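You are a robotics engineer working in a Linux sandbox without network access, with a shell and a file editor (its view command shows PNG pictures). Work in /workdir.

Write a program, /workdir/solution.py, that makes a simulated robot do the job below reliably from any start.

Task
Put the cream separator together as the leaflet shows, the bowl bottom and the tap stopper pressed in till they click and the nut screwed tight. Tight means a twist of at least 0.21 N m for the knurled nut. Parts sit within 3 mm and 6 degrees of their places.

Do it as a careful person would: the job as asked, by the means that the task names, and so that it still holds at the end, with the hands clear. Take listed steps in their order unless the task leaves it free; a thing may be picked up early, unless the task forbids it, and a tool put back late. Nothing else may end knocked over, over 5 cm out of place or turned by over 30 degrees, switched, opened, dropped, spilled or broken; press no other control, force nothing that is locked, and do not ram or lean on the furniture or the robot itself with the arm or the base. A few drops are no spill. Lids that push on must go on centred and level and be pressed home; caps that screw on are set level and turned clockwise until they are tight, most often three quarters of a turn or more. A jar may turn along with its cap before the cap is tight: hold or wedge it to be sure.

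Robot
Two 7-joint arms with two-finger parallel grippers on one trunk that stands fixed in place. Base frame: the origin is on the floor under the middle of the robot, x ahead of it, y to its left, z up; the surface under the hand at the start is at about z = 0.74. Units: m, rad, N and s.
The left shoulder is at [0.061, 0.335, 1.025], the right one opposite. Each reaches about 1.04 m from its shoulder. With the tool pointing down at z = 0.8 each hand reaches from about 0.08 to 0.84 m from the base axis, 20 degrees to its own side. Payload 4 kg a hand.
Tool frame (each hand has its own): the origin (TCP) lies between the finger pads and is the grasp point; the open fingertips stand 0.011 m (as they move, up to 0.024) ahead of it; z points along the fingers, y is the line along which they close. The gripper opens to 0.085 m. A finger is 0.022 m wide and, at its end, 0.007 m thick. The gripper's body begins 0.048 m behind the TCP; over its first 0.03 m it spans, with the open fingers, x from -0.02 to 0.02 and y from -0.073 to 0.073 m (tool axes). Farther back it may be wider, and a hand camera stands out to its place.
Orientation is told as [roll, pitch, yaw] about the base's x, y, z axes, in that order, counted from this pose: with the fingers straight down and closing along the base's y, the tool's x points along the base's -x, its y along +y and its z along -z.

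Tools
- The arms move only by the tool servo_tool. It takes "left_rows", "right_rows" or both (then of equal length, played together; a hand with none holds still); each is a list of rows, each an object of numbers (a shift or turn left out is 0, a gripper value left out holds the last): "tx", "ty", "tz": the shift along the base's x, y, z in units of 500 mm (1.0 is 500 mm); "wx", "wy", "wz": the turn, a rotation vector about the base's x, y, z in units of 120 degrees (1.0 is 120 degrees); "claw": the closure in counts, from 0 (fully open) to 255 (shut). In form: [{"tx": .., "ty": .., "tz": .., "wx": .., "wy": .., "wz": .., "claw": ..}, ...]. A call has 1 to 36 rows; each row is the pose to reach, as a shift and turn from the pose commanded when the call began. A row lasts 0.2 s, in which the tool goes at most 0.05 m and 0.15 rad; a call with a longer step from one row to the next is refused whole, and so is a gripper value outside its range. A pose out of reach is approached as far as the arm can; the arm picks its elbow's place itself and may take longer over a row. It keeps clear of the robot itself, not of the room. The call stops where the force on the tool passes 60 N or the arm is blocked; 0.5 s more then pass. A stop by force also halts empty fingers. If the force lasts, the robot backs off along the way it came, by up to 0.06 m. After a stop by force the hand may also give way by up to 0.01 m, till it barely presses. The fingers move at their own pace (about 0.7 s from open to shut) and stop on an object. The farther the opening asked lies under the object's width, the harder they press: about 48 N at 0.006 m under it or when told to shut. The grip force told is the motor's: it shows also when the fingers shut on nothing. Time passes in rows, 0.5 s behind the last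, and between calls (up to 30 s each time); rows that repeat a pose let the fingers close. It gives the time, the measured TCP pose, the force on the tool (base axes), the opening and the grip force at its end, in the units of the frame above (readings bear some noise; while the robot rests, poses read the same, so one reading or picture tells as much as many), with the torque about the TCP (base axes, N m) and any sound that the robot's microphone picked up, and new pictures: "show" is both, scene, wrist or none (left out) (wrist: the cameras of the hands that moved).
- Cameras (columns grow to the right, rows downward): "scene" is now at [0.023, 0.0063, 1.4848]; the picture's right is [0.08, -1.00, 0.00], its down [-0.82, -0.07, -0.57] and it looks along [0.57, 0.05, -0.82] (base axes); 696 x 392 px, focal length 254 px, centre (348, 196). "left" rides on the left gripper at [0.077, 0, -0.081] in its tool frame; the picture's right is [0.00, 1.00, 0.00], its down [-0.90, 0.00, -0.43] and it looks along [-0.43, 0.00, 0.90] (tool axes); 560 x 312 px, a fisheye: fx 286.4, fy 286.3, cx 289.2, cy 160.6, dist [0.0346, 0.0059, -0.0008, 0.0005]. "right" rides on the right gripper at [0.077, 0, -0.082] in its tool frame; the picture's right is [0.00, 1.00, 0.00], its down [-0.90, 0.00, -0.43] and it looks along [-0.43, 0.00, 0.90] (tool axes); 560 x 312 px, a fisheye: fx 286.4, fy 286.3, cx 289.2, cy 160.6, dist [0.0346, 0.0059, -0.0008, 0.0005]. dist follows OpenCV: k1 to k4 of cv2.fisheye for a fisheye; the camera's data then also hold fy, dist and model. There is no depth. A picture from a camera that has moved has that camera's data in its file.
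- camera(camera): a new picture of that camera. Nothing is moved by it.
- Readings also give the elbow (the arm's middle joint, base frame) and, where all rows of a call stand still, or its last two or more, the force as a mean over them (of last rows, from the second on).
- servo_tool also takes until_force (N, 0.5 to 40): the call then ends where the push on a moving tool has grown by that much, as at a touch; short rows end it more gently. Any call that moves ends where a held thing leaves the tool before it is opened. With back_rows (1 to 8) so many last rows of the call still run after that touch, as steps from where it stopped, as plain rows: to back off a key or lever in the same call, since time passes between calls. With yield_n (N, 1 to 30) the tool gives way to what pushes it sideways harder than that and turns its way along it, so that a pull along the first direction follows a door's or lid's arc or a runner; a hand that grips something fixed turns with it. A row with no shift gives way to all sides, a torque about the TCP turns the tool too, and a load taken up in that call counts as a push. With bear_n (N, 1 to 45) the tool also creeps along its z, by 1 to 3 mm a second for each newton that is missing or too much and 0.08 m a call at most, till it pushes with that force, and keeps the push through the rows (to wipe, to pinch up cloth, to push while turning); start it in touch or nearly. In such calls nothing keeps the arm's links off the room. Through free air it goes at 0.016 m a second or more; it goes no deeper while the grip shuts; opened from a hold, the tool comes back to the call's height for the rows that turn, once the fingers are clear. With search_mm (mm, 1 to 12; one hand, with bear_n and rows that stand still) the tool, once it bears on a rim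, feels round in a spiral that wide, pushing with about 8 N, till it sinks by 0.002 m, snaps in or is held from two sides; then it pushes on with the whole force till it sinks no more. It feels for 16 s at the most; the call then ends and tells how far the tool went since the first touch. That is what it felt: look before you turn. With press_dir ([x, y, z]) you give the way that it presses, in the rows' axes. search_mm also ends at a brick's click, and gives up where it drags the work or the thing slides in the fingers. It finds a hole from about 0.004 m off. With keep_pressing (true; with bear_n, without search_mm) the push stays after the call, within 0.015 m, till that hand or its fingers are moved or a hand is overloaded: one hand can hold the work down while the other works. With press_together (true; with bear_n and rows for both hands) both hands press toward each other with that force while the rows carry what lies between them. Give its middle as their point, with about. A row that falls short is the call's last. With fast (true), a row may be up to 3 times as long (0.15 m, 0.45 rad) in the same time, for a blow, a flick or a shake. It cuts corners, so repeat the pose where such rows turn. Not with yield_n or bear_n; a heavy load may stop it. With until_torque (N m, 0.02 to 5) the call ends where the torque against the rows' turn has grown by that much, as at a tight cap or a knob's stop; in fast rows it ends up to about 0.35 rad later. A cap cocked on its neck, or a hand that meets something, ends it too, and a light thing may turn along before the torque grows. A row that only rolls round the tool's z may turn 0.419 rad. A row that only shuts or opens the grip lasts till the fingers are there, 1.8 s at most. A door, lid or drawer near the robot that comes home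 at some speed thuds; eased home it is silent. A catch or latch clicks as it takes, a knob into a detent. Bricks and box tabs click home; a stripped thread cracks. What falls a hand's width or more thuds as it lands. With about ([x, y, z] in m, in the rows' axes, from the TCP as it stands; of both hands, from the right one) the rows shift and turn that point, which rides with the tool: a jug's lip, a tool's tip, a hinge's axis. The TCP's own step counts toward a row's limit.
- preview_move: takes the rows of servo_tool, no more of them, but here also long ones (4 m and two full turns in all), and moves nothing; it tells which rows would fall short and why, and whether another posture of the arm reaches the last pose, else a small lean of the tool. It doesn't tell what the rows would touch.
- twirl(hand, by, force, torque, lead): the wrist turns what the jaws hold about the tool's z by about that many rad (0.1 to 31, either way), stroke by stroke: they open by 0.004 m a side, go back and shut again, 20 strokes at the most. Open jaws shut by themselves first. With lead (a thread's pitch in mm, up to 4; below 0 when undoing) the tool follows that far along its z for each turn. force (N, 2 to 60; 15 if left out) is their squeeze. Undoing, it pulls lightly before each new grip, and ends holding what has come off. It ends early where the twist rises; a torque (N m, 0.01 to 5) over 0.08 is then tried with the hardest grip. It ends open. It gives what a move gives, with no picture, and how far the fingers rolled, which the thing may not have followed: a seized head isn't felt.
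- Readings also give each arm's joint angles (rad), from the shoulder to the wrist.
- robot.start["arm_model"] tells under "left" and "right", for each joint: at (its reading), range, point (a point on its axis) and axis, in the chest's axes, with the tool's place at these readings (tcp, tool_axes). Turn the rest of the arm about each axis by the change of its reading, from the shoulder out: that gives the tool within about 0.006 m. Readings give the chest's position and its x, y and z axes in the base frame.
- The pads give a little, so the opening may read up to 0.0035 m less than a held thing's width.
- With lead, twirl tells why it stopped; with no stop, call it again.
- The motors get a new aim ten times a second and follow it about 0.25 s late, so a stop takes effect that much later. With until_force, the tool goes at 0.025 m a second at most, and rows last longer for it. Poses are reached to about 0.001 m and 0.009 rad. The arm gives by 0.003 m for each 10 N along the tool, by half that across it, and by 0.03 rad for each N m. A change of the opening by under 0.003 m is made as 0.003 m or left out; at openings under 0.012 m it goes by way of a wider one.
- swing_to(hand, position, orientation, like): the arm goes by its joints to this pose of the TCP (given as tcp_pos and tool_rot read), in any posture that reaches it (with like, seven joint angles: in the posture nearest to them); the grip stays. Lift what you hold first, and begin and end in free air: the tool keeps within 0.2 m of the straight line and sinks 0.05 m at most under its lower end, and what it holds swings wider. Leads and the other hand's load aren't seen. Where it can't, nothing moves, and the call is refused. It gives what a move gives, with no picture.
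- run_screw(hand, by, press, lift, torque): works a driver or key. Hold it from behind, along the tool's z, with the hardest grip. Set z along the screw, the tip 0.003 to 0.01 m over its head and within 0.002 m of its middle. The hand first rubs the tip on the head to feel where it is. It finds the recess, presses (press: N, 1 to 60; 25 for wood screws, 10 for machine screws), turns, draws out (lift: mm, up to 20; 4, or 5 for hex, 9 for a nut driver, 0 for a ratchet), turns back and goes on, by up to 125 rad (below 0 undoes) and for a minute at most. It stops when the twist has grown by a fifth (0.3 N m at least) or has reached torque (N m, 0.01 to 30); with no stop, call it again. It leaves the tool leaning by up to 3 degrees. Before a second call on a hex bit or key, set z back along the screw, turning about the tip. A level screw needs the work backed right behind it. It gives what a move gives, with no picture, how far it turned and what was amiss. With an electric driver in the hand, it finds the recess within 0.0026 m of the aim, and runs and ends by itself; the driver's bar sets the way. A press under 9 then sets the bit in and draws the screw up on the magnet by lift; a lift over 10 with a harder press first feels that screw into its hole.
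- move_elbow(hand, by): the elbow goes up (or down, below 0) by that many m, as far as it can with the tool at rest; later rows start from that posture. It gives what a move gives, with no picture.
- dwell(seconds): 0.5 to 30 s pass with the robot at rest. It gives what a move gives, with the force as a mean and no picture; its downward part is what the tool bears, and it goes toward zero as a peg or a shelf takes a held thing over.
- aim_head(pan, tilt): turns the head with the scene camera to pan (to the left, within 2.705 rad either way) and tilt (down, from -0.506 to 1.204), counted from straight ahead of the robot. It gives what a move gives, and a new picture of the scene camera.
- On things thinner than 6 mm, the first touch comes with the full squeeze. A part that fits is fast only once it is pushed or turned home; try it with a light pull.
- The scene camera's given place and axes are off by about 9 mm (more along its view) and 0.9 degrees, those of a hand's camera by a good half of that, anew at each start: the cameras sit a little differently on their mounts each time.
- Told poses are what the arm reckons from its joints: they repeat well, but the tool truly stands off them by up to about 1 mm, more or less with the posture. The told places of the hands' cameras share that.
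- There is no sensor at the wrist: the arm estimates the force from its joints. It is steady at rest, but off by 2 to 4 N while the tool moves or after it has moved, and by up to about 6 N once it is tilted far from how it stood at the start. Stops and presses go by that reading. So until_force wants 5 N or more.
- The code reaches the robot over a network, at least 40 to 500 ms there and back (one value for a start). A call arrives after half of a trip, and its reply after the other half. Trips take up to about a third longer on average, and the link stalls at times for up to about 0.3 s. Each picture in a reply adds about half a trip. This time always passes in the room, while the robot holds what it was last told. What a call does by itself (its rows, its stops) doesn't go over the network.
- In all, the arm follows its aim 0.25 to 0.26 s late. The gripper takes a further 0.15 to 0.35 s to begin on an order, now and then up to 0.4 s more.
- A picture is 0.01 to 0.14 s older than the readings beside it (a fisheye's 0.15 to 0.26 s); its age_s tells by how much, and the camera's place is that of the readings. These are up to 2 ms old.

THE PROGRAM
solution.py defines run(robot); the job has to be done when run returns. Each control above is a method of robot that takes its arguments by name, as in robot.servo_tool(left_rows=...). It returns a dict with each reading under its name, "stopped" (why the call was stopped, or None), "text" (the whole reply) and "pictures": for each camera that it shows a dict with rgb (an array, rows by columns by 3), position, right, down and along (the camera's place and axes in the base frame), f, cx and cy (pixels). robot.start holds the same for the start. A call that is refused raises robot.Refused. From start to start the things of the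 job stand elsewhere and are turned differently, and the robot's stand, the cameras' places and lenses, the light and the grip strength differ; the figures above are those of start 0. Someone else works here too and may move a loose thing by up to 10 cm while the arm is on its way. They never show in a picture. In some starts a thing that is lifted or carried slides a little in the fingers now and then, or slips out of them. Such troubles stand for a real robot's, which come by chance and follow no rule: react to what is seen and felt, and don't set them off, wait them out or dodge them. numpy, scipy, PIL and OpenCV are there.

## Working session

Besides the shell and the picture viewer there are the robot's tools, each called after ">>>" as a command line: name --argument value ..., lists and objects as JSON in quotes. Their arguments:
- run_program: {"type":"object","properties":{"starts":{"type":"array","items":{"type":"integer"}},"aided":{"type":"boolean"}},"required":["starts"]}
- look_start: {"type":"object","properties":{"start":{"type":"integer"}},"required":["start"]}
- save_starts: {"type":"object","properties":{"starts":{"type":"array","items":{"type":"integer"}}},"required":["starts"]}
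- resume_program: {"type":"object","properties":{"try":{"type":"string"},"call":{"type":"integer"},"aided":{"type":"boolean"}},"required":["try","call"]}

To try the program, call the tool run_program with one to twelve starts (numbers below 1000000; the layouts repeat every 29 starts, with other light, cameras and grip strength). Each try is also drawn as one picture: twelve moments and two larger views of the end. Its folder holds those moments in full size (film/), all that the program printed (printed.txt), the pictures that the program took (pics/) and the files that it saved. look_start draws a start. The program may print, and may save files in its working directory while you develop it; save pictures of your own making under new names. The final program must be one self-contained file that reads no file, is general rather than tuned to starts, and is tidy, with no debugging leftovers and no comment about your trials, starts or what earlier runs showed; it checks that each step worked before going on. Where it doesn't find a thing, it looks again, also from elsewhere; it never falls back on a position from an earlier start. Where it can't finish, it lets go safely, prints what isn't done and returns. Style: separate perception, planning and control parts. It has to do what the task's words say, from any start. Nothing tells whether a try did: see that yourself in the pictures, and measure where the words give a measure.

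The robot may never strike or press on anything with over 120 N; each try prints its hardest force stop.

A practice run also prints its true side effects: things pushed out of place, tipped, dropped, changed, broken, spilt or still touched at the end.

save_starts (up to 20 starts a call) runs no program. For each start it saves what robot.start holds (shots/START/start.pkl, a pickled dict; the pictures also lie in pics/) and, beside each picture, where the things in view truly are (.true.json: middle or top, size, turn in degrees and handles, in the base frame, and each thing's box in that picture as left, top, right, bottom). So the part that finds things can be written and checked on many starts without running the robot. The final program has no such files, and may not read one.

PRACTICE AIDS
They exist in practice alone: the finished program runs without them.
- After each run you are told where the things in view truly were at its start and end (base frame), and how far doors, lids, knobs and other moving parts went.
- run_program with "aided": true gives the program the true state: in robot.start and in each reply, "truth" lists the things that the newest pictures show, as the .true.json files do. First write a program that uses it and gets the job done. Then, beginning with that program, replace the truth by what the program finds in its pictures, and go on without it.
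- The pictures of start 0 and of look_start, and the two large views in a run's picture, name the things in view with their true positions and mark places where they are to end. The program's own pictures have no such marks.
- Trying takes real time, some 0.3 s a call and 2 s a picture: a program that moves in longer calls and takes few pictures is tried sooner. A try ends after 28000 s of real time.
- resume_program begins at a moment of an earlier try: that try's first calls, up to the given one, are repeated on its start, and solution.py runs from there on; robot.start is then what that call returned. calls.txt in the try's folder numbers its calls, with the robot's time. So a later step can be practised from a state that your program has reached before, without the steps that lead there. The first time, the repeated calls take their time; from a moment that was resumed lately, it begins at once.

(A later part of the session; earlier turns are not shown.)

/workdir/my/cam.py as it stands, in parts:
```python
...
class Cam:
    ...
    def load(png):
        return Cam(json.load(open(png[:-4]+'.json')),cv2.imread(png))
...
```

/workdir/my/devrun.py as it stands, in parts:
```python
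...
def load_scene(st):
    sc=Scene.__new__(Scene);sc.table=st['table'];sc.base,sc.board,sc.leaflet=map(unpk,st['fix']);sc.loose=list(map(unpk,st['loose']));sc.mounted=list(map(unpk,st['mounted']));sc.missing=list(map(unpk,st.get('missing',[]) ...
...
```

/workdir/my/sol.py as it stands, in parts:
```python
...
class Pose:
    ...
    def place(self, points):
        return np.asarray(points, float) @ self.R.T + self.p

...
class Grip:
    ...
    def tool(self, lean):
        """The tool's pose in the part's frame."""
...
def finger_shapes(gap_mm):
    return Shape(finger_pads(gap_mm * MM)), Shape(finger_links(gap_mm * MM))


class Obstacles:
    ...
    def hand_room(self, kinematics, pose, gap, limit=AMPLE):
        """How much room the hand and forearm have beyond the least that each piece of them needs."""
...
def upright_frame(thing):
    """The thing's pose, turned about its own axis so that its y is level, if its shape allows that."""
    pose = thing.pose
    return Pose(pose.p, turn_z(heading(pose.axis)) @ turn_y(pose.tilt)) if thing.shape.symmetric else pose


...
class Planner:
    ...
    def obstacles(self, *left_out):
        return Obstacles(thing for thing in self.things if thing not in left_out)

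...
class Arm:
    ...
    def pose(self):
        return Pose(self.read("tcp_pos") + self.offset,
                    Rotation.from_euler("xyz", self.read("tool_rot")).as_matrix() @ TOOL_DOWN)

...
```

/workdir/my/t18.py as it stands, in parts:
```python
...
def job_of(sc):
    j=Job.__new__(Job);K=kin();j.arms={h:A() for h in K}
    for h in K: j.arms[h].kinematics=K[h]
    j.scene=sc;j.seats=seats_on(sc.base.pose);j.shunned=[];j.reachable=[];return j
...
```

View /workdir/my/a.png

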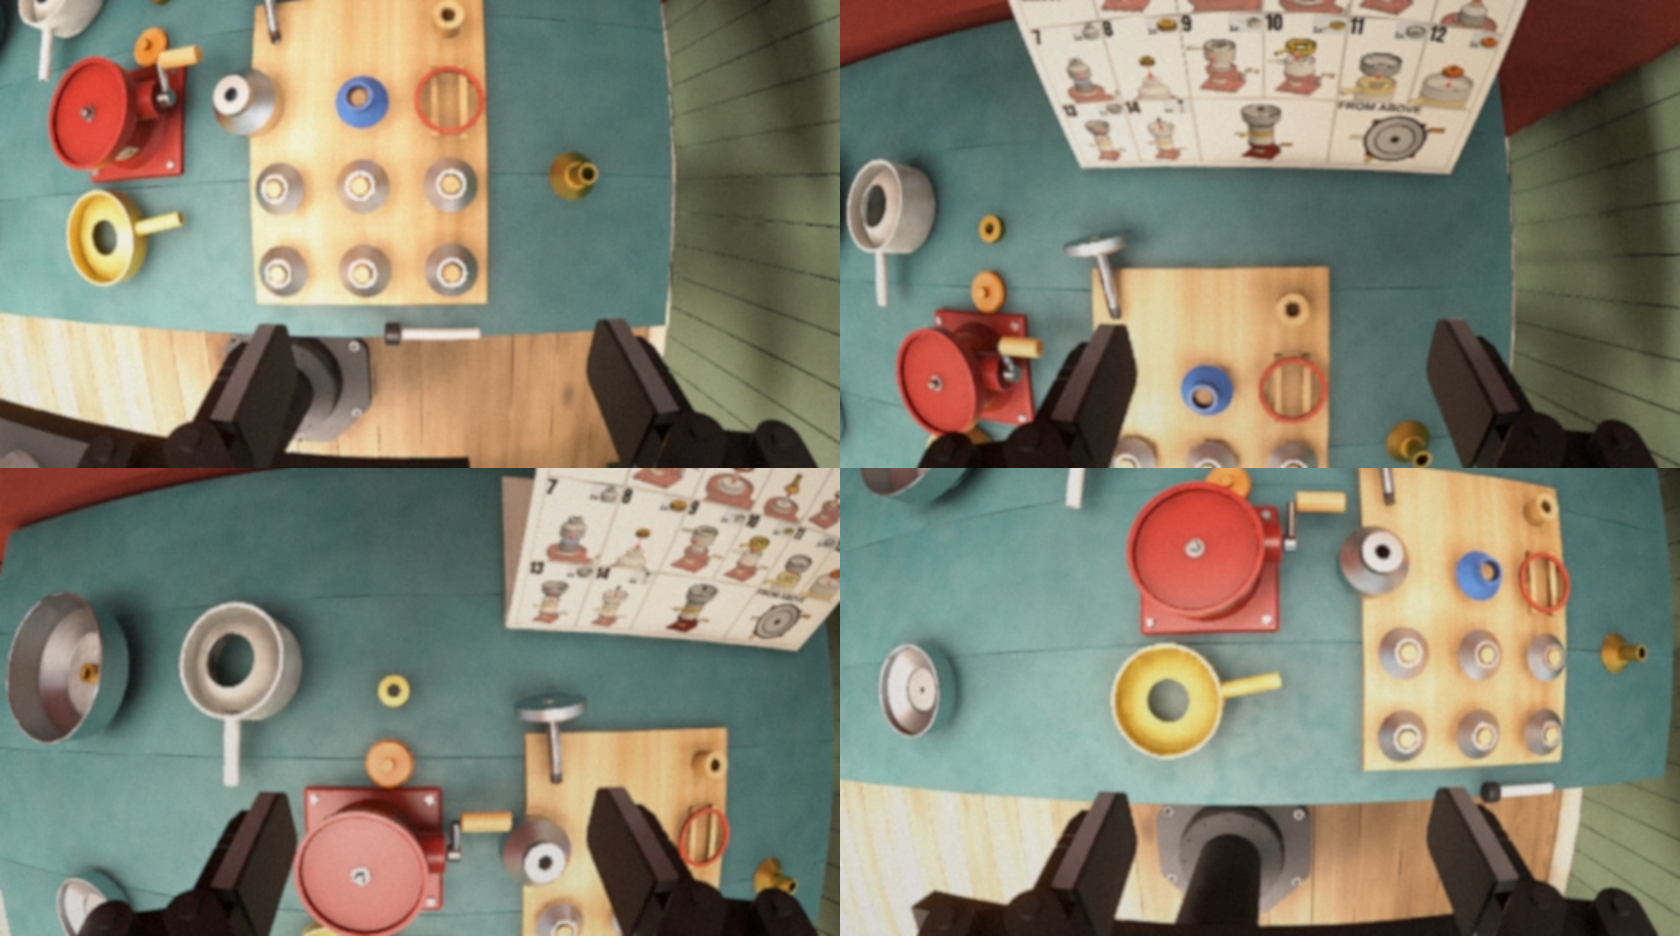

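```bash
cd /workdir/my; L=../runs/033_start2055/log.txt; n=$(grep -n "slipped" $L | head -1 | cut -d: -f1); sed -n "$((n-12)),$((n+40))p" $L | cut -c1-200; grep -c noplan $L
```

```text
   plan cone disc right finalTrue c1.0 lean8 tilt8/8 drop3 h1 0s
300 t530 w905 servo_tool right {'right_rows': 5} p[ 447.3 -279.7  872.1] F[-1.2 -1.6  0.3] g68.5  
301 t533 w908 servo_tool right {'right_rows': 5, 'until_force': 16.0} p[ 441.1 -278.6  822.8] F[0.1 0.4 0.7] g68.5  
302 t534 w908 servo_tool right {'right_rows': 2} p[ 441.2 -278.6  823.1] F[0.1 0.1 0.6] g68.5  
   rest cone disc True s0.75 p[ 441.9 -280.3  761.5] d[-0.1 -0.1 -0. ] t0.0
304 t536 w911 servo_tool right {'right_rows': 4, 'until_force': 10.0} p[ 440.7 -278.9  777.6] F[ 0.8 -1.5  1.5] g68.5  
305 t538 w912 servo_tool right {'right_rows': 1} p[ 441.4 -278.8  777.5] F[ 1.3 -0.5  1.4] g55.2  
306 t540 w915 servo_tool right {'right_rows': 3, 'until_force': 18.0} p[ 440.6 -278.5  822.8] F[-0.5 -0.6  0.2] g55.2  
307 t541 w916 servo_tool right {'right_rows': 2} p[ 440.5 -278.5  822.3] F[-0.5 -0.6  0.1] g55.2  
   held cone disc s0.56 d[ 0.2 -0.1  0.2] r[ 0.1 -0.2 -0.3] 
309 t546 w924 servo_tool right {'right_rows': 28} p[566.4 -19.2 972. ] F[-0.9 -0.7  1. ] g50.4 STOP stopped in row 20 (right hand): the held thing left the tool; the commanded pose is now th heard: th
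310 t547 w924 servo_tool right {'right_rows': 2} p[566.4 -18.8 971.8] F[ 0.1 -0.6  0.1] g50.4  
## Step 9: the cone disc slipped out of the fingers.
311 t549 w925 servo_tool right {'right_rows': 3} p[ 511.4  -52.1 1062.5] F[-0.1 -1.8  0.9] g85.3  
312 t550 w926 servo_tool right {'right_rows': 2} p[ 511.9  -51.7 1062.8] F[ 0.  -1.8  0.6] g85.3  
314 t554 w930 servo_tool right {'right_rows': 17} p[ 537.6   -0.3 1067.8] F[-0.6  0.3  0.8] g85.3  
315 t555 w931 servo_tool right {'right_rows': 2} p[ 537.6   -0.4 1067.6] F[-0.4 -0.1  0.8] g85.3  
317 t560 w935 servo_tool right {'right_rows': 18} p[ 566.9  -29.7 1064.8] F[-1.1 -0.7 -0.1] g85.3  
318 t562 w937 servo_tool right {'right_rows': 11} p[ 586.1  -50.4 1067.7] F[-1.7 -2.   0.3] g85.3  
319 t564 w938 servo_tool right {'right_rows': 2} p[ 585.8  -50.1 1067.8] F[-1.8 -2.   0.1] g85.3  
   rest necked disc True s0.72 p[ 614.3 -184.6  761.5] d[-0.6  0.7  0. ] t0.0
   rest knurled nut True s0.68 p[421.4  51.  740. ] d[ 0.3  0.5 -0.1] t0.0
   search cone disc OpenGround 0s s0.77 c[577.3 -64.8 757.9] t0
321 t568 w943 servo_tool right {'right_rows': 13} p[541.4 -85.  904.6] F[ 0.2 -2.4  0.8] g85.3  
322 t569 w944 servo_tool right {'right_rows': 2} p[541.5 -85.  904.7] F[ 0.1 -2.5  0.7] g85.3  
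324 t573 w950 servo_tool right {'right_rows': 17} p[566.6 -58.8 909.8] F[ 0.4 -1.3  0.6] g85.3  
325 t574 w951 servo_tool right {'right_rows': 2} p[567.  -59.1 909.6] F[ 0.5 -1.1  1.1] g85.3  
   found cone disc True s0.66 c[577.1 -64.6 758.3] t0
327 t579 w958 servo_tool right {'right_rows': 13} p[606.9  71.3 982.4] F[-0.1 -1.8 -0.2] g85.3  
328 t580 w959 servo_tool right {'right_rows': 2} p[607.   71.  982.6] F[-0.1 -1.8 -0.2] g85.3  
330 t582 w961 servo_tool right {'right_rows': 5} p[624.9  31.6 964.5] F[ 0.1 -2.5  1.7] g85.3  
331 t583 w962 servo_tool right {'right_rows': 2} p[624.8  31.5 964. ] F[ 0.1 -2.   1.6] g85.3  
##   cone disc: seen at [-0.3 -0.4 -1. ] tilt 0.5 yaw -0.0 score 0.74
## ASIDE None 20s
333 t606 w1004 servo_tool right {'right_rows': 10} p[587.2 -58.8 910.5] F[-0.8 -0.5  1.2] g85.3  
334 t607 w1005 servo_tool right {'right_rows': 2} p[587.1 -58.7 910.3] F[-1.  -0.5  0.9] g85.3  
   rest cone disc True s0.74 p[577.4 -64.8 750. ] d[ 0.4 -0.2  0.1] t0.0
   noplan cone disc 21s
   noplan cone disc 30s
## Step 9: no grip on the cone disc has room.
## ASIDE None 21s
336 t640 w1095 servo_tool right {'right_rows': 9} p[587.3 -71.3 909.5] F[-1.3  0.1  0.4] g85.3  
337 t641 w1096 servo_tool right {'right_rows': 2} p[587.4 -70.9 909.7] F[-1.4  0.1  0.6] g85.3  
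   rest cone disc True s0.79 p[578.  -65.2 750. ] d[ 0.5 -0.4  0. ] t0.0
   noplan cone disc 19s
   noplan cone disc 28s
## Step 9: no grip on the cone disc has room.
## ASIDE None 20s
339 t675 w1188 servo_tool right {'right_rows': 17} p[578.5 -53.6 910.8] F[-0.7 -0.1  1.4] g85.3  
340 t676 w1189 servo_tool right {'right_rows': 2} p[578.  -53.7 910.5] F[-1.1 -0.6  1.4] g85.3  
   rest cone disc True s0.71 p[577.2 -64.7 750. ] d[-0.8  0.4 -0. ] t0.0
   noplan cone disc 20s
   noplan cone disc 28s
38
```

```bash
cd /workdir/my; python fv.py 033_start2055 2 312f 325f 334f 340f; cat ../src/b_shapes.py
```

```text
# ======================================================================================
# Shapes of the parts, the fixtures and the gripper (millimetres)
# ======================================================================================

TEAL, WOOD, RED, ORANGE, YELLOW, BRASS, BLUE, WHITE, STEEL, BLACK, DARK = range(11)


def rod(colour, radius, start, end):
    start, end = np.array(start, float), np.array(end, float)
    length = np.linalg.norm(end - start)
    return Lathe(colour, [(0, 0), (radius, 0), (radius, length), (0, length)],
                 Pose(start * MM, turn(swing(UP, end - start))))


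DISC_PEGS = list(itertools.product((-132, -44), (90, 0, -90)))
NECKED_PEG = (44, 0)

SHAPES = {
    "bowl bottom": Shape([
        Lathe(STEEL, [(0, 11), (5.3, 11), (5.3, 1.9), (7.2, 0, .5), (37, 0, .6), (37, 10, .6), (30.2, 10),
                      (30.2, 12, .3), (28.5, 14, .6), (6.3, 14), (6.3, 75, .5), (6.6, 75.2), (6.6, 87.5),
                      (4.8, 90, .6), (0, 90)])]),
    "rubber ring": Shape([Lathe(RED, [(30.7, 0), (36.1, 0), (35.9, 5.4), (30.6, 5.6)])]),
    "milk distributor": Shape([
        Lathe(BRASS, [(7.2, 2), (9.3, 0), (27, 0), (27, 1.4), (14, 16.8, .3), (10.4, 16.8), (10.4, 48, .6),
                      (9, 50), (7.1, 50, .8)])]),
    "cone disc": Shape([
        Lathe(STEEL, [(11, 15.4), (13.5, 14.8), (27.4, 0), (28, 1.7), (14.6, 16.5, .8), (10.9, 16.7, .8)])]),
    "necked disc": Shape([
        Lathe(BLUE, [(10.7, 15.8), (13.5, 14.6), (27.2, 0), (28, 1.3), (14.3, 15.7), (14.4, 28.2, .3),
                     (10.9, 28.6, .6)])]),
    "bowl hood": Shape([
        Lathe(STEEL, [(7, 59), (16, 57), (16, 47), (32, 29), (32, 0, .5), (35.9, 0, .5), (36, 30.7, .6),
                      (19.4, 48.1, .4), (19.6, 61.5, .8), (7, 61.5, 1)])]),
    "knurled nut": Shape([Lathe(BRASS, [(6.9, 2), (8.6, 0, 1), (15.7, 0, .6), (16.1, 13, .6), (6.9, 13, 1)])]),
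    "skim milk spout": Shape([
        Lathe(WHITE, [(27.7, 63.8), (51, 36), (50.6, 0), (54, 0), (54, 6), (58.5, 6.2), (58.8, 67.9, .3),
                      (54.9, 67.4, .4), (55.5, 37), (27.6, 67, .3)]),
        rod(WHITE, 8, (57, 0, 46), (127.3, 0, 36))], symmetric=False),
    "cream spout": Shape([
        Lathe(YELLOW, [(23.2, 20), (51, 8), (51, 0), (54, 0), (54, 6), (58.3, 6), (58.7, 35.7, .3), (55, 35, .4),
                       (55, 10), (22.5, 23, .3)]),
        rod(YELLOW, 8, (57, 0, 20), (117, 0, 12))], symmetric=False),
    "float chamber": Shape([
        Lathe(STEEL, [(3.6, 7), (51, 7), (50.5, 0), (54, 0), (54, 6), (58, 6), (58.8, 39.8, .5), (56.2, 38.5, .6),
                      (55.4, 26, .4), (28.5, 14.4, .4), (27.2, 10.7, .3), (3.4, 11, 1)])]),
    "milk float": Shape([
        Lathe(ORANGE, [(0, 0), (23, 0), (24.8, 3), (25, 10.6), (22.4, 14.2, .2), (6.6, 15), (6, 24.2, .3),
                       (0, 24.2)])]),
    "milk tank": Shape([
        Lathe(STEEL, [(0, 4), (51, 4), (50.5, 0), (54, 0), (54, 6), (57.2, 6), (84.2, 38.6, .4), (87.6, 92.6, .6),
                      (86.2, 92.5, .6), (83, 39.2, .4), (57, 8.4, .4), (0, 8.4)]),
        Lathe(BRASS, [(6.8, 8.4), (12.4, 8.4, .6), (12.6, 25.6, .5), (7.9, 26.4, .5), (6.8, 24)])]),
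    "tap stopper": Shape([
        Lathe(WHITE, [(0, 0.4), (4.4, 0.4), (5.9, 3), (6, 88.3), (0, 88.3)]),
        Lathe(DARK, [(0, 88.3), (12.6, 88.3), (12.6, 104), (0, 104)])]),
    "base": Shape([
        Lathe(RED, [(0, 10), (59, 10), (46.2, 29.6), (45.8, 64.8), (60.4, 79), (61, 97.4, .3), (55.2, 95.9, .6),
                    (55, 89.5, .2), (0, 89.5)]),
        Box(RED, (-74.1, -69, 2), (74.1, 69, 9.2))],
        plain=[rod(RED, 18, (40, 0, 58), (76, 0, 58)), rod(STEEL, 7, (76, 0, 58), (89, 0, 58)),
               rod(STEEL, 5, (83, 0, 58), (83, 48, 78)), rod(WOOD, 10, (88, 48, 78), (135, 48, 78)),
               rod(STEEL, 5, (0, 0, 88), (0, 0, 100))], symmetric=False),
    "board": Shape(
        [Box(WOOD, (-171.8, -129.3, 0.8), (171.8, 129.3, 10))],
        plain=[rod(WOOD, 16, (132, -90, 10), (132, -90, 40)),
               Box(WOOD, (5, -79, 10), (83, -71, 20)), Box(WOOD, (5, -109, 10), (83, -101, 20)),
               *(rod(WOOD, 9, (x, y, 10), (x, y, 36)) for x, y in (*DISC_PEGS, NECKED_PEG))], symmetric=False),
    "leaflet": Shape(
        [Box(WHITE, (0, -214, 0), (4, 214, 315), Pose(R=turn_y(29 * DEG)))],
        plain=[Box(WHITE, (x, -214, 0), (200, 214, 1.7 * x)) for x in (20, 50, 90, 150)], symmetric=False),
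}

PAD_LENGTH = 37.5 * MM
MAX_GAP = 85 * MM


def fingertip(gap):
    """How far the fingertips stand ahead of the TCP at an opening; they swing on 56.7 mm links."""
    return np.sqrt(56.7 ** 2 - (37 - (MAX_GAP - gap) / MM / 2) ** 2) * MM - 32.3 * MM


def finger_pads(gap):
    half, tip = gap / 2 / MM, fingertip(gap) / MM
    return [Box(BLACK, (-11, side * (half + 0.2), tip - PAD_LENGTH / MM), (11, side * (half + 6.6), tip), crease=0.7)
            for side in (-1, 1)]


def finger_links(gap):
    """The backs of the fingers and the links that carry them."""
    half, tip = gap / 2 / MM, fingertip(gap) / MM
    solids = []
    for side in (-1, 1):
        solids.append(Box(BLACK, (-9.5, side * (half + 6), tip - 40), (9.5, side * (half + 14), tip - 6)))
        for width, start, end in ((19.5, (half + 7, tip - 45), (12.7, -81)),
                                  (15, (half + 7, tip - 43), (half + 26, tip - 50)),
                                  (15, (half + 26, tip - 50), (63 + half / 14, tip - 97))):
            start, end = (np.array([0, side * y, z]) for y, z in (start, end))
            frame = Pose(start * MM, turn(swing(UP, end - start)))
            solids.append(Box(BLACK, (-width, -6, -5), (width, 6, np.linalg.norm(end - start) + 5), frame))
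    return solids


HAND_BODY = [
    Box(BLACK, (-16, -26, -100), (16, 26, -48)),
    Box(BLACK, (-20, -42, -100), (20, 42, -66)),
    rod(BLACK, 39, (0, 0, -150), (0, 0, -98)),
    Box(BLACK, (-56, -19, -124), (-27, 19, -81)),
    Box(BLACK, (63, -16, -118), (101, 16, -81)),
    Box(WHITE, (35, -46, -165), (86, 46, -123)),
    rod(WHITE, 48, (0, 0, -350), (0, 0, -150)),
]
```

View /workdir/my/a.png

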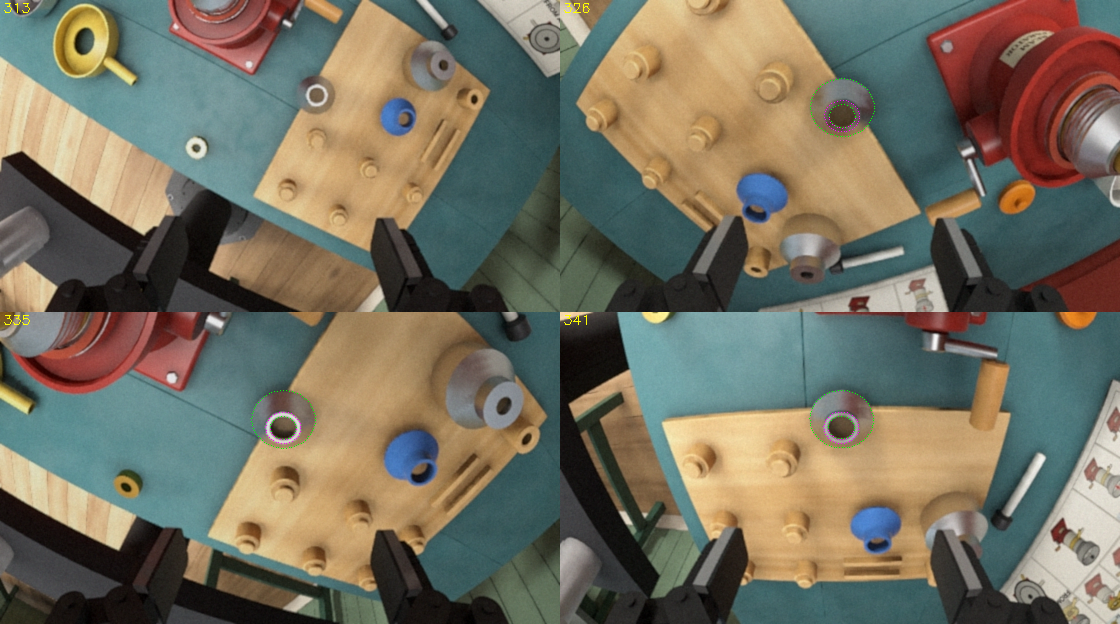

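```bash
cd /workdir/my; export OMP_NUM_THREADS=1 OPENBLAS_NUM_THREADS=1; cat > t31.py <<'E'
from t18 import *
st=pickle.load(open('/workdir/runs/033_start2055/state99.pkl','rb'));sc=devrun.load_scene(st);j=job_of(sc)
th=[t for t in sc.loose if t.name=='cone disc'][0];print(th.pose.p,sc.board.pose.p,sc.board.pose.tilt/DEG)
P=j.planner;obs=P.obstacles(th);start=upright_frame(th)
for grip in PARTS['cone disc'].grips:
  for lean in grip.leans[:4]:
    held=grip.tool(lean);tools=[start@s@held for s in TURNS]
    print(grip.opening,lean,np.array([obs.hand_room(P.kinematics['right'],t,grip.width*MM)*1000 for t in tools[:12]]).round(1), (tools[0].place(finger_shapes(56)[0].hull)[:,2].min()-th.pose.p[2])*1000)
E
python t31.py; grep -n "plan cone disc" ../runs/0[12][0-9]_*/log.txt ../runs/033*/log.txt| grep -v "lean-\?\(8\|0\|16\) tilt" | cut -c1-160 | head -30; cat t26.py | head -60
```

```text
[ 0.577 -0.065  0.75 ] [ 0.572 -0.185  0.742] 0.01823883630633311
68 0 [-4.6 -4.6 -4.6 -4.5 -4.5 -4.5 -4.5 -4.5 -4.5 -4.5 -4.5 -4.6] -3.5011687679809
68 8 [-5. -5. -5. -5. -5. -5. -5. -5. -5. -5. -5. -5.] -4.988201260634706
68 16 [-5.1 -5.1 -5.1 -5.1 -5.1 -5.1 -5.1 -5.1 -5.  -5.  -5.  -5. ] -6.358680227338098
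68 24 [-4.6 -4.6 -4.6 -4.6 -4.6 -4.6 -4.6 -4.6 -4.6 -4.6 -4.6 -4.6] -7.585930853900802
64 0 [-2.5 -2.5 -2.5 -2.5 -2.5 -2.5 -2.5 -2.5 -2.5 -2.5 -2.5 -2.5] -0.3011687860445811
64 15 [-2.5 -2.5 -2.5 -2.5 -2.5 -2.5 -2.5 -2.5 -2.5 -2.5 -2.5 -2.5] -0.3003024267285159
64 30 [-2.5 -2.5 -2.5 -2.5 -2.5 -2.5 -2.5 -2.5 -2.5 -2.5 -2.5 -2.5] -0.3001020490251971
64 45 [-24.   -4.4  -2.5  -2.5  -2.5  -5.7  -2.5  -2.5  -2.5  -2.5  -2.5  -3. ] -0.2999999983065438
../runs/029_start2042/log.txt:403:   plan cone disc right finalTrue c0.8 lean-24 tilt11/24 drop5 h1 0s
../runs/029_start2042/log.txt:466:   plan cone disc left finalTrue c3.0 lean45 tilt23/45 drop0 h1 0s
../runs/033_start2055/log.txt:369:   noplan cone disc 21s
../runs/033_start2055/log.txt:370:   noplan cone disc 30s
../runs/033_start2055/log.txt:376:   noplan cone disc 19s
../runs/033_start2055/log.txt:377:   noplan cone disc 28s
../runs/033_start2055/log.txt:383:   noplan cone disc 20s
../runs/033_start2055/log.txt:384:   noplan cone disc 28s
../runs/033_start2055/log.txt:390:   noplan cone disc 20s
../runs/033_start2055/log.txt:391:   noplan cone disc 28s
../runs/033_start2055/log.txt:397:   noplan cone disc 20s
../runs/033_start2055/log.txt:398:   noplan cone disc 28s
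../runs/033_start2055/log.txt:405:   noplan cone disc 20s
../runs/033_start2055/log.txt:406:   noplan cone disc 28s
../runs/033_start2055/log.txt:412:   noplan cone disc 21s
../runs/033_start2055/log.txt:413:   noplan cone disc 29s
../runs/033_start2055/log.txt:420:   noplan cone disc 20s
../runs/033_start2055/log.txt:421:   noplan cone disc 28s
../runs/033_start2055/log.txt:428:   noplan cone disc 18s
../runs/033_start2055/log.txt:429:   noplan cone disc 26s
../runs/033_start2055/log.txt:436:   noplan cone disc 19s
../runs/033_start2055/log.txt:437:   noplan cone disc 27s
../runs/033_start2055/log.txt:443:   noplan cone disc 20s
../runs/033_start2055/log.txt:444:   noplan cone disc 28s
../runs/033_start2055/log.txt:452:   noplan cone disc 21s
../runs/033_start2055/log.txt:453:   noplan cone disc 30s
../runs/033_start2055/log.txt:459:   noplan cone disc 23s
../runs/033_start2055/log.txt:460:   noplan cone disc 32s
../runs/033_start2055/log.txt:466:   noplan cone disc 21s
../runs/033_start2055/log.txt:467:   noplan cone disc 30s
from dv import *
st=pickle.load(open('/workdir/runs/029_start2042/state00.pkl','rb'));rd=st['readings'];chest=Pose(rd['chest position'],np.array(rd['chest axes']).T)
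K={h:Kinematics(rd['arm_model'][h],chest) for h in HANDS};k=K['right'];print(k.shoulder,k.upper,k.fore,k.hand)
rows=[]
for f in sorted(glob.glob('/workdir/runs/0[12]*/fits.pkl')):
    if f.split('/')[-2]<'017':continue
    F,M=pickle.load(open(f,'rb'))
    for x in F:
        if x[0]=='view':
            i=x[1];t=Pose(*i['tool']);w=t.p-k.hand*t.axis;rows.append((np.hypot(*w[:2]),f.split('/')[-2],i['n'],i['hand'],w*1000,t.p*1000,t.axis*10,np.array(i['q'])))
rows.sort(key=lambda r:r[0])
for r in rows[:25]:print(f'{r[0]:.3f}',*r[1:])
print(len(rows),[sum(r[0]<d for r in rows) for d in(.25,.28,.3,.33,.36)])
print('low wrists')
R=[r for r in rows if r[4][2]<1190 and r[0]<0.36];R.sort(key=lambda r:r[0])
for r in R[:22]:print(f'{r[0]:.3f}',*r[1:])
print('events')
for r in rows:
    if (r[1],r[2]) in(('029_start2042',87),('029_start2042',83),('029_start2042',99),('020_start3',907)) or r[1]=='029_start2042' and 78<r[2]<100: print(f'{r[0]:.3f}',*r[1:])
```

```bash
cd /workdir/my; cp -r ../src src_v5; cat ed.py; cat ../src/g_control.py; grep -n "\.table\|region" ../src/[fh]*.py
```

```text
def sub(p,*pairs):
    p='/workdir/'+p;s=open(p).read()
    for a,b in zip(pairs[::2],pairs[1::2]):
        assert s.count(a)==1,(p,a,s.count(a));s=s.replace(a,b)
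    open(p,'w').write(s)
def between(p,a,b,new):
    p='/workdir/'+p;s=open(p).read();i=s.index(a);j=s.index(b,i) if b else len(s)
    open(p,'w').write(s[:i]+new+s[j:])


# ======================================================================================
# Control
# ======================================================================================

class Rig:
    """The robot, its latest readings and its two arms."""

    def __init__(self, robot):
        self.robot = robot
        self.readings = dict(robot.start)
        self.fastened = False
        self.arms = {hand: Arm(self, hand) for hand in HANDS}

    def call(self, tool, **arguments):
        reply = getattr(self.robot, tool)(**arguments)
        self.readings.update(reply)
        self.fastened |= any(line.startswith("heard") and ("snap" in line or "click" in line)
                             for line in reply["text"].splitlines())
        return reply


class Arm:
    """One arm with its gripper and camera.

    `aim` is the pose that it was last told to hold; `offset` is what its readings lack to agree with the other arm's.
    """

    def __init__(self, rig, hand):
        self.rig, self.hand, self.offset = rig, hand, np.zeros(3)
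        start = rig.readings
        chest = Pose(start["chest position"], np.array(start["chest axes"]).T)
        self.kinematics = Kinematics(start["arm_model"][hand], chest)
        self.side = 1 if hand == "left" else -1
        picture = start["pictures"][hand]
        axes = Rotation.from_matrix(np.c_[picture["right"], picture["down"], picture["along"]]).as_matrix()
        self.mount = self.pose.inverse() @ Pose(picture["position"], axes)
        self.aim = self.pose
        self.parking = Pose((0.47, 0.5 * self.side, TABLE + 0.4), tool_axes(0, 15 * DEG))

    def read(self, name):
        return np.array(self.rig.readings[f"{self.hand}_{name}"], float)

    @property
    def pose(self):
        return Pose(self.read("tcp_pos") + self.offset,
                    Rotation.from_euler("xyz", self.read("tool_rot")).as_matrix() @ TOOL_DOWN)

    @property
    def gap(self):
        return float(self.read("finger_gap"))

    @property
    def twisted(self):
        """Whether the upper arm has wound itself far from the posture that is planned with."""
        return np.abs(self.read("joint angles")[[0, 2]]).max() > 2.1

    def play(self, poses, gap=None, **options):
        """One call of rows through the poses."""
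        rows = []
        for pose in poses:
            shift, twist = (pose.p - self.aim.p) / 0.5, rotvec_of(pose.R @ self.aim.R.T) / (120 * DEG)
            rows.append(dict(zip(("tx", "ty", "tz", "wx", "wy", "wz"), map(float, (*shift, *twist)))))
            if gap is not None:
                rows[-1]["claw"] = int(np.clip(round(255 * (1 - gap / MAX_GAP)), 0, 255))
        reply = self.rig.call("servo_tool", **{f"{self.hand}_rows": rows}, **options)
        astray = np.linalg.norm(self.pose.p - poses[-1].p) > 8 * MM or np.linalg.norm(
            rotvec_of(self.pose.R @ poses[-1].R.T)) > 0.06
        self.aim = self.pose if reply["stopped"] or astray or "bear_n" in options else poses[-1]

    def follow(self, path, gap=None, **options):
        """Goes along a path, in as many calls as it takes. Tells whether it got to the end."""
        while path:
            count = 0
            while count < min(36, len(path)) and np.linalg.norm(rotvec_of(path[count].R @ self.aim.R.T)) < 2.4:
                count += 1
            part, path = path[:count], path[count:]
            self.play(part, gap, **options)
            if self.aim is not part[-1]:
                return False
        return True

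    def move(self, goal, gap=None, step=0.04, **options):
        return self.follow(glide(self.aim, goal, step), gap, **options)

    def grip(self, gap):
        self.play([self.aim], gap)

    def rest(self):
        self.play([self.aim] * 2)

    def bear(self, force, rows=3, **options):
        """Pushes straight down with a force. The arm gives twice as much along the tool as across it."""
        way = unit(-UP - self.aim.axis * self.aim.axis[2])
        self.play([self.aim] * rows, bear_n=force, press_dir=way.tolist(), **options)

    def twirl(self, angle, torque, lead):
        """Turns what the fingers hold clockwise, stroke by stroke. Tells why it stopped, if it did."""
        reply = self.rig.call("twirl", hand=self.hand, by=angle, force=20, torque=torque, lead=lead / MM)
        self.aim = self.pose
        return reply["stopped"] or ""

    def swing_to(self, goal):
        """Goes by the joints to the goal, in the posture with the elbow up."""
        like, _ = self.kinematics.upright_posture(goal.p, goal.R)
        try:
            self.rig.call("swing_to", hand=self.hand, position=(goal.p - self.offset).tolist(), like=like.tolist(),
                          orientation=Rotation.from_matrix(goal.R @ TOOL_DOWN).as_euler("xyz").tolist())
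        except self.rig.robot.Refused:
            return False
        self.aim = goal if np.linalg.norm(self.pose.p - goal.p) < 3 * MM else self.pose
        return self.aim is goal

    def look(self):
        self.rest()
        picture = self.rig.call("camera", camera=self.hand)["pictures"][self.hand]
        return View(picture, self.pose, self.mount, self.gap)
../src/f_planning.py:326:    def free_places(self, thing, region, count=4):
../src/f_planning.py:328:        taken, places = (~region).astype(np.uint8), []
../src/f_planning.py:375:    def put_aside(self, thing, region):
../src/f_planning.py:377:        return self.to_table(thing, region) or self.to_table(thing, region, spins=FINE_TURNS)
../src/f_planning.py:379:    def to_table(self, thing, region, bound=20.0, spins=TURNS):
../src/f_planning.py:380:        start, obstacles, places = upright_frame(thing), self.obstacles(thing), self.free_places(thing, region)
../src/f_planning.py:398:    def next_transfer(self, thing, seat, region):
../src/f_planning.py:402:            return self.put_aside(thing, region)
../src/f_planning.py:404:        first = spare > 0 and self.to_table(thing, region, spare)
../src/h_job.py:182:        """Takes pictures of ever wider places. Yields them, each time with a region and a kind of ground."""
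../src/h_job.py:189:            yield views, OpenGround, scene.table & near_cells(last_seen, 0.22)
../src/h_job.py:195:        yield views, OpenGround, scene.table
../src/h_job.py:196:        yield views, Ledges, scene.table
../src/h_job.py:211:        for views, ground, region in self.places_to_search(name, last_seen):
../src/h_job.py:212:            found = scene.search(name, views, ground, region, RESTING_TILTS[name])
../src/h_job.py:214:                found = scene.search(name, views, ground, region, all_tilts(name))
../src/h_job.py:239:        plan = (self.planner.put_aside(thing, scene.table) if aside
../src/h_job.py:240:                else self.planner.next_transfer(thing, self.seat.pose, scene.table))
../src/h_job.py:305:        places = planner.free_places(load.thing, self.scene.table)
```

```bash
cd /workdir/my; L=../runs/033_start2050/log.txt; n=$(grep -n "== step 17" $L | head -1 | cut -d: -f1); sed -n "$n,\$p" $L | cut -c1-260 | grep -v "'left_rows': 2}\|'right_rows': 2}" | head -70; grep -n "STOP" $L | cut -c1-260
```

```text
== step 17 after call 544
545 t1154 w2091 servo_tool left {'left_rows': 9} p[ 470.   499.3 1139.7] F[ 2.2  0.8 -0.8] g85.3  stops so far: 1, the hardest at 60 N
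546 t1155 w2092 swing_to left {} p[ 469.9  499.3 1139.8] F[ 2.1  0.6 -1. ] g85.3  stops so far: 1, the hardest at 60 N
547 t1158 w2093 servo_tool right {'right_rows': 11} p[ 542.8 -165.9  886.5] F[ 0.2 -0.2 -1. ] g85.3  stops so far: 1, the hardest at 60 N
550 t1160 w2096 servo_tool right {'right_rows': 1} p[ 542.7 -166.4  887.3] F[-0.5  0.4 -1.7] g85.3  stops so far: 1, the hardest at 60 N
   rest tap stopper True s0.67 p[ 557.8 -125.8  758.4] d[-0.4  1.   0.2] t94.8
   plan tap stopper left finalFalse c3.6 lean-110 tilt21/23 drop0 h60 4s
   plan tap stopper left finalFalse c3.6 lean-110 tilt21/23 drop0 h60 6s
553 t1171 w2113 servo_tool right {'right_rows': 11} p[ 469.7 -499.1 1140.2] F[-0.9  0.8 -0.1] g85.3  stops so far: 1, the hardest at 60 N
554 t1173 w2114 swing_to right {} p[ 469.7 -500.3 1140.1] F[-1.1  0.   0.6] g85.3  stops so far: 1, the hardest at 60 N
555 t1183 w2123 servo_tool left {'left_rows': 30} p[549.6 -95.  873.2] F[ 0.2 -0.8 -0.8] g25.5  stops so far: 1, the hardest at 60 N
556 t1187 w2125 servo_tool left {'left_rows': 5, 'until_force': 16.0} p[570.5 -82.7 815.6] F[ 0.9 -0.6  0.9] g25.5  stops so far: 1, the hardest at 60 N
   rest tap stopper True s0.68 p[ 557.4 -126.2  758.6] d[-0.4 -0.4  0.2] t93.8
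559 t1191 w2129 servo_tool left {'left_rows': 4, 'until_force': 10.0} p[586.1 -79.8 774.3] F[ 0.7 -0.6 -0.6] g25.5  stops so far: 1, the hardest at 60 N
560 t1193 w2130 servo_tool left {'left_rows': 1} p[586.4 -80.6 774.9] F[0.6 1.6 0.7] g12.0  stops so far: 1, the hardest at 60 N
561 t1195 w2132 servo_tool left {'left_rows': 3, 'until_force': 18.0} p[570.7 -84.3 817.1] F[ 2.5 -1.6 -0.8] g12.0  stops so far: 1, the hardest at 60 N
   held tap stopper s0.67 d[-0.3  0.1 -0.7] r[0.1 2.  0.2] SLID
564 t1209 w2158 servo_tool left {'left_rows': 36} p[ 486.1  274.4 1082.4] F[ 0.8  1.3 -0.1] g12.0  stops so far: 1, the hardest at 60 N
565 t1212 w2161 servo_tool left {'left_rows': 15} p[482.6 279.6 860.1] F[-0.2  3.5  0.7] g12.0  stops so far: 1, the hardest at 60 N
   held tap stopper s0.64 d[-0. -0.  0.] r[ 0.2 -0.   0. ] 
568 t1215 w2164 servo_tool left {'left_rows': 1} p[482.6 279.6 860.3] F[-0.1  3.6  0.7] g12.0  stops so far: 1, the hardest at 60 N
569 t1220 w2168 servo_tool left {'left_rows': 16, 'until_force': 8.0} p[482.1 280.2 769.9] F[-0.8  1.6  2.5] g12.0 STOP stopped in row 16 (left hand): the force on the tool changed by as much as was asked; the  stops so far: 1, the hardest at 60 N
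##   tap stopper: rests -0.6 mm over its place
570 t1221 w2169 servo_tool left {'left_rows': 1} p[482.1 280.2 769.9] F[-1.2  1.6  1.9] g12.0  stops so far: 1, the hardest at 60 N
571 t1222 w2170 servo_tool left {'left_rows': 1} p[482.1 280.2 769.9] F[-0.9  1.4  1.7] g25.5  stops so far: 1, the hardest at 60 N
572 t1223 w2171 servo_tool left {'left_rows': 3} p[482.1 280.3 815.1] F[ 0.   1.4 -0.8] g25.5  stops so far: 1, the hardest at 60 N
573 t1226 w2172 servo_tool left {'left_rows': 9} p[ 500.7  247.5 1121.8] F[ 3.8  1.  -1.9] g85.3  stops so far: 1, the hardest at 60 N
576 t1232 w2176 servo_tool left {'left_rows': 19} p[ 483.7  310.2 1121.2] F[2.  0.1 0.2] g85.3  stops so far: 1, the hardest at 60 N
580 t1239 w2181 servo_tool left {'left_rows': 18} p[ 463.2  284.5 1118.8] F[-0.2  1.1  0.8] g85.3  stops so far: 1, the hardest at 60 N
581 t1242 w2183 servo_tool left {'left_rows': 15} p[ 450.   261.2 1121.6] F[ 2.6 -1.1 -0.4] g85.3  stops so far: 1, the hardest at 60 N
   search tap stopper OpenGround 2s s0.90 c[480.8 281.2 750.7] t86
584 t1250 w2193 servo_tool left {'left_rows': 19} p[489.6 279.  932.2] F[2.1 1.1 1. ] g85.3  stops so far: 1, the hardest at 60 N
588 t1257 w2198 servo_tool left {'left_rows': 17} p[474.  269.2 912.4] F[ 1.   1.3 -0.6] g85.3  stops so far: 1, the hardest at 60 N
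   found tap stopper True s0.83 c[481.  281.3 749.3] t86
591 t1263 w2203 servo_tool left {'left_rows': 17} p[494.7 281.7 910.3] F[-0.7  3.4 -2.1] g85.3  stops so far: 1, the hardest at 60 N
594 t1269 w2208 servo_tool left {'left_rows': 17} p[474.3 269.4 910.9] F[ 3.   0.1 -1. ] g85.3  stops so far: 1, the hardest at 60 N
   rest tap stopper True s0.83 p[533.2 281.3 745.4] d[ 0.1  0.5 -0. ] t85.7
   plan tap stopper left finalTrue c4.2 lean-66 tilt24/66 drop0 h96 0s
597 t1273 w2212 servo_tool left {'left_rows': 7} p[454.7 267.9 868.5] F[ 1.   1.9 -0.8] g40.5  stops so far: 1, the hardest at 60 N
598 t1276 w2214 servo_tool left {'left_rows': 9, 'until_force': 16.0} p[430.1 265.1 814.6] F[ 2.1  0.9 -0.2] g40.5  stops so far: 1, the hardest at 60 N
   rest tap stopper True s0.76 p[533.1 281.1 744.6] d[-0.1 -0.1 -0.8] t85.6
601 t1280 w2218 servo_tool left {'left_rows': 4, 'until_force': 10.0} p[430.2 277.3 771.2] F[ 2.9 -1.5  0.5] g40.5  stops so far: 1, the hardest at 60 N
602 t1281 w2219 servo_tool left {'left_rows': 1} p[430.2 277.1 771.4] F[ 2.6 -1.3  3.3] g25.5  stops so far: 1, the hardest at 60 N
603 t1284 w2221 servo_tool left {'left_rows': 3, 'until_force': 18.0} p[429.8 264.7 814.3] F[ 1.8 -0.8 -1.5] g25.5  stops so far: 1, the hardest at 60 N
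   held tap stopper s0.62 d[ 0.1 -0.2  0. ] r[0.7 0.3 0.6] 
606 t1294 w2234 servo_tool left {'left_rows': 36} p[ 527.3   46.4 1150.1] F[-0.6  1.3 -0.5] g25.5  stops so far: 1, the hardest at 60 N
607 t1296 w2235 servo_tool left {'left_rows': 4} p[ 565.3   66.1 1158.5] F[-0.3  0.8  1. ] g25.5  stops so far: 1, the hardest at 60 N
   held tap stopper s0.68 d[ 0.1 -0.2  0. ] r[0.4 0.4 0.5] 
610 t1299 w2239 servo_tool left {'left_rows': 1} p[ 565.1   66.1 1158.6] F[-0.9  1.   1.1] g25.5  stops so far: 1, the hardest at 60 N
611 t1303 w2243 servo_tool left {'left_rows': 16, 'until_force': 8.0} p[ 565.3   66.  1082. ] F[ 1.3 -0.4 -1.2] g25.5 STOP stopped in row 15 (left hand): the force on the tool changed by as much as was asked; the  stops so far: 1, the hardest at 60 N
##   tap stopper: rests 13.3 mm over its place
612 t1307 w2247 servo_tool left {'left_rows': 8, 'until_force': 18.0} p[ 564.9   65.8 1158.6] F[ 0.2 -2.1 -0.5] g25.5  stops so far: 1, the hardest at 60 N
## Step 18: the tap stopper caught on its way down.
613 t1308 w2248 servo_tool left {'left_rows': 1} p[ 564.9   65.9 1158.4] F[ 0.1 -1.9 -0.4] g25.5  stops so far: 1, the hardest at 60 N
   held tap stopper s0.68 d[ 0.1 -0.2  0. ] r[0.4 0.1 0.6] 
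616 t1310 w2252 servo_tool left {'left_rows': 1} p[ 564.9   65.9 1158.4] F[ 0.2 -2.  -0.5] g25.5  stops so far: 1, the hardest at 60 N
617 t1315 w2260 servo_tool left {'left_rows': 16, 'until_force': 8.0} p[ 565.4   66.8 1070.7] F[1.5 1.1 3.3] g25.5 STOP stopped in row 16 (left hand): the force on the tool changed by as much as was asked; the  stops so far: 1, the hardest at 60 N
##   tap stopper: rests 2.1 mm over its place
618 t1316 w2262 servo_tool left {'left_rows': 1} p[ 565.3   66.7 1070.7] F[1.6 1.1 3.1] g25.5  stops so far: 1, the hardest at 60 N
619 t1317 w2266 servo_tool left {'left_rows': 1} p[ 565.2   66.7 1070.6] F[ 0.5 -0.4  2.2] g40.5  stops so far: 1, the hardest at 60 N
620 t1319 w2268 servo_tool left {'left_rows': 3} p[ 566.2   66.5 1114.1] F[ 0.5 -0.1 -0.3] g40.5  stops so far: 1, the hardest at 60 N
623 t1325 w2273 servo_tool left {'left_rows': 19} p[ 548.    67.8 1129.1] F[1.  0.9 1.4] g85.3  stops so far: 1, the hardest at 60 N
624 t1327 w2274 servo_tool left {'left_rows': 3} p[ 544.7   67.2 1132.2] F[-1.5  0.1  0.1] g85.3  stops so far: 1, the hardest at 60 N
##   tap stopper: seen at [ 0.5 -0.9  2.1] tilt 0.4 yaw -0.0 score 0.69
627 t1330 w2281 servo_tool left {'left_rows': 1} p[ 575.6   49.1 1138.2] F[ 0.6  2.5 -0.1] g85.3  stops so far: 1, the hardest at 60 N
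628 t1332 w2282 servo_tool left {'left_rows': 1} p[ 575.8   48.8 1137.8] F[ 0.4 -0.2 -0.3] g0.0  stops so far: 1, the hardest at 60 N
629 t1335 w2285 servo_tool left {'left_rows': 12, 'until_force': 8.0} p[ 575.9   49.1 1095.4] F[-0.2  0.2  0. ] g0.0 STOP stopped in row 11 (left hand): the force on the tool changed by as much as was asked; the  stops so far: 1, the hardest at 60 N
630 t1338 w2292 servo_tool left {'left_rows': 8, 'bear_n': 20, 'press_dir': [0.0366363846333199, -0.023358676497832312, -0.9990556278567606]} p[ 575.8   48.9 1094.2] F[ 0.2  0.4 19.7] g0.0  heard: snap stops so far: 1, the hardest at 60 N
##   pressed 20: -0.2 True
631 t1340 w2295 servo_tool left {'left_rows': 4} p[ 576.5   49.1 1125.6] F[-0.2  0.2 -2.4] g0.0  stops so far: 1, the hardest at 60 N
90:96 t213 w549 servo_tool right {'right_rows': 4, 'until_force': 8.0} p[565.5  56.1 875.4] F[ 3.8 -0.9 -0.3] g13.5 STOP stopped in row 4 (right hand): the force on the tool changed by as much as was asked; the  
103:109 t239 w584 servo_tool left {'left_rows': 12, 'until_force': 8.0} p[575.8  49.6 947.4] F[0.7 0.4 2.6] g0.0 STOP stopped in row 11 (left hand): the force on the tool changed by as much as was asked; the  
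104:110 t242 w587 servo_tool left {'left_rows': 8, 'bear_n': 20, 'press_dir': [0.0022950632626399362, 0.0009912524779606747, -0.9999968750461901]} p[577.2  48.8 946.2] F[ 1.5 -0.4  0.5] g0.0 STOP stopped in row 8 (left hand): the force on the tool passed its l
163:161 t330 w711 servo_tool right {'right_rows': 16, 'until_force': 8.0} p[576.   50.2 895.5] F[-2.3 -1.3  0. ] g20.8 STOP stopped in row 16 (right hand): the force on the tool changed by as much as was asked; the stops so far: 1, the hardest at 60 N
402:365 t661 w1105 servo_tool right {'right_rows': 8, 'until_force': 8.0} p[571.5  46.7 920.4] F[-0.4 -0.7  1.6] g38.7 STOP stopped in row 8 (right hand): the force on the tool changed by as much as was asked; the  stops so far: 1, the hardest at 60 N
431:392 t712 w1163 servo_tool left {'left_rows': 5, 'until_force': 8.0} p[574.5  50.1 942.2] F[-0.1  0.4  1.8] g31.2 STOP stopped in row 5 (left hand): the force on the tool changed by as much as was asked; the c stops so far: 1, the hardest at 60 N
438:396 t905 w1799 twirl left {'by': 25, 'force': 20, 'torque': 0.35, 'lead': 1.2} p[575.4  49.5 934.9] F[ 0.2  0.5 -0.2] g47.3 STOP the twist at the wrist rose to the torque asked for stops so far: 1, the hardest at 60 N fingers rolled: 9.634 strokes: 6 stopp
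464:420 t945 w1850 servo_tool left {'left_rows': 5, 'until_force': 8.0} p[563.6 104.9 912.5] F[1.3 2.2 1.1] g4.5 STOP stopped in row 5 (left hand): the force on the tool changed by as much as was asked; the c stops so far: 1, the hardest at 60 N
629:569 t1220 w2168 servo_tool left {'left_rows': 16, 'until_force': 8.0} p[482.1 280.2 769.9] F[-0.8  1.6  2.5] g12.0 STOP stopped in row 16 (left hand): the force on the tool changed by as much as was asked; the  stops so far: 1, the hardest at 60 N
669:611 t1303 w2243 servo_tool left {'left_rows': 16, 'until_force': 8.0} p[ 565.3   66.  1082. ] F[ 1.3 -0.4 -1.2] g25.5 STOP stopped in row 15 (left hand): the force on the tool changed by as much as was asked; the  stops so far: 1, the hardest at 60 N
677:617 t1315 w2260 servo_tool left {'left_rows': 16, 'until_force': 8.0} p[ 565.4   66.8 1070.7] F[1.5 1.1 3.3] g25.5 STOP stopped in row 16 (left hand): the force on the tool changed by as much as was asked; the  stops so far: 1, the hardest at 60 N
689:629 t1335 w2285 servo_tool left {'left_rows': 12, 'until_force': 8.0} p[ 575.9   49.1 1095.4] F[-0.2  0.2  0. ] g0.0 STOP stopped in row 11 (left hand): the force on the tool changed by as much as was asked; the  stops so far: 1, the hardest at 60 N
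```

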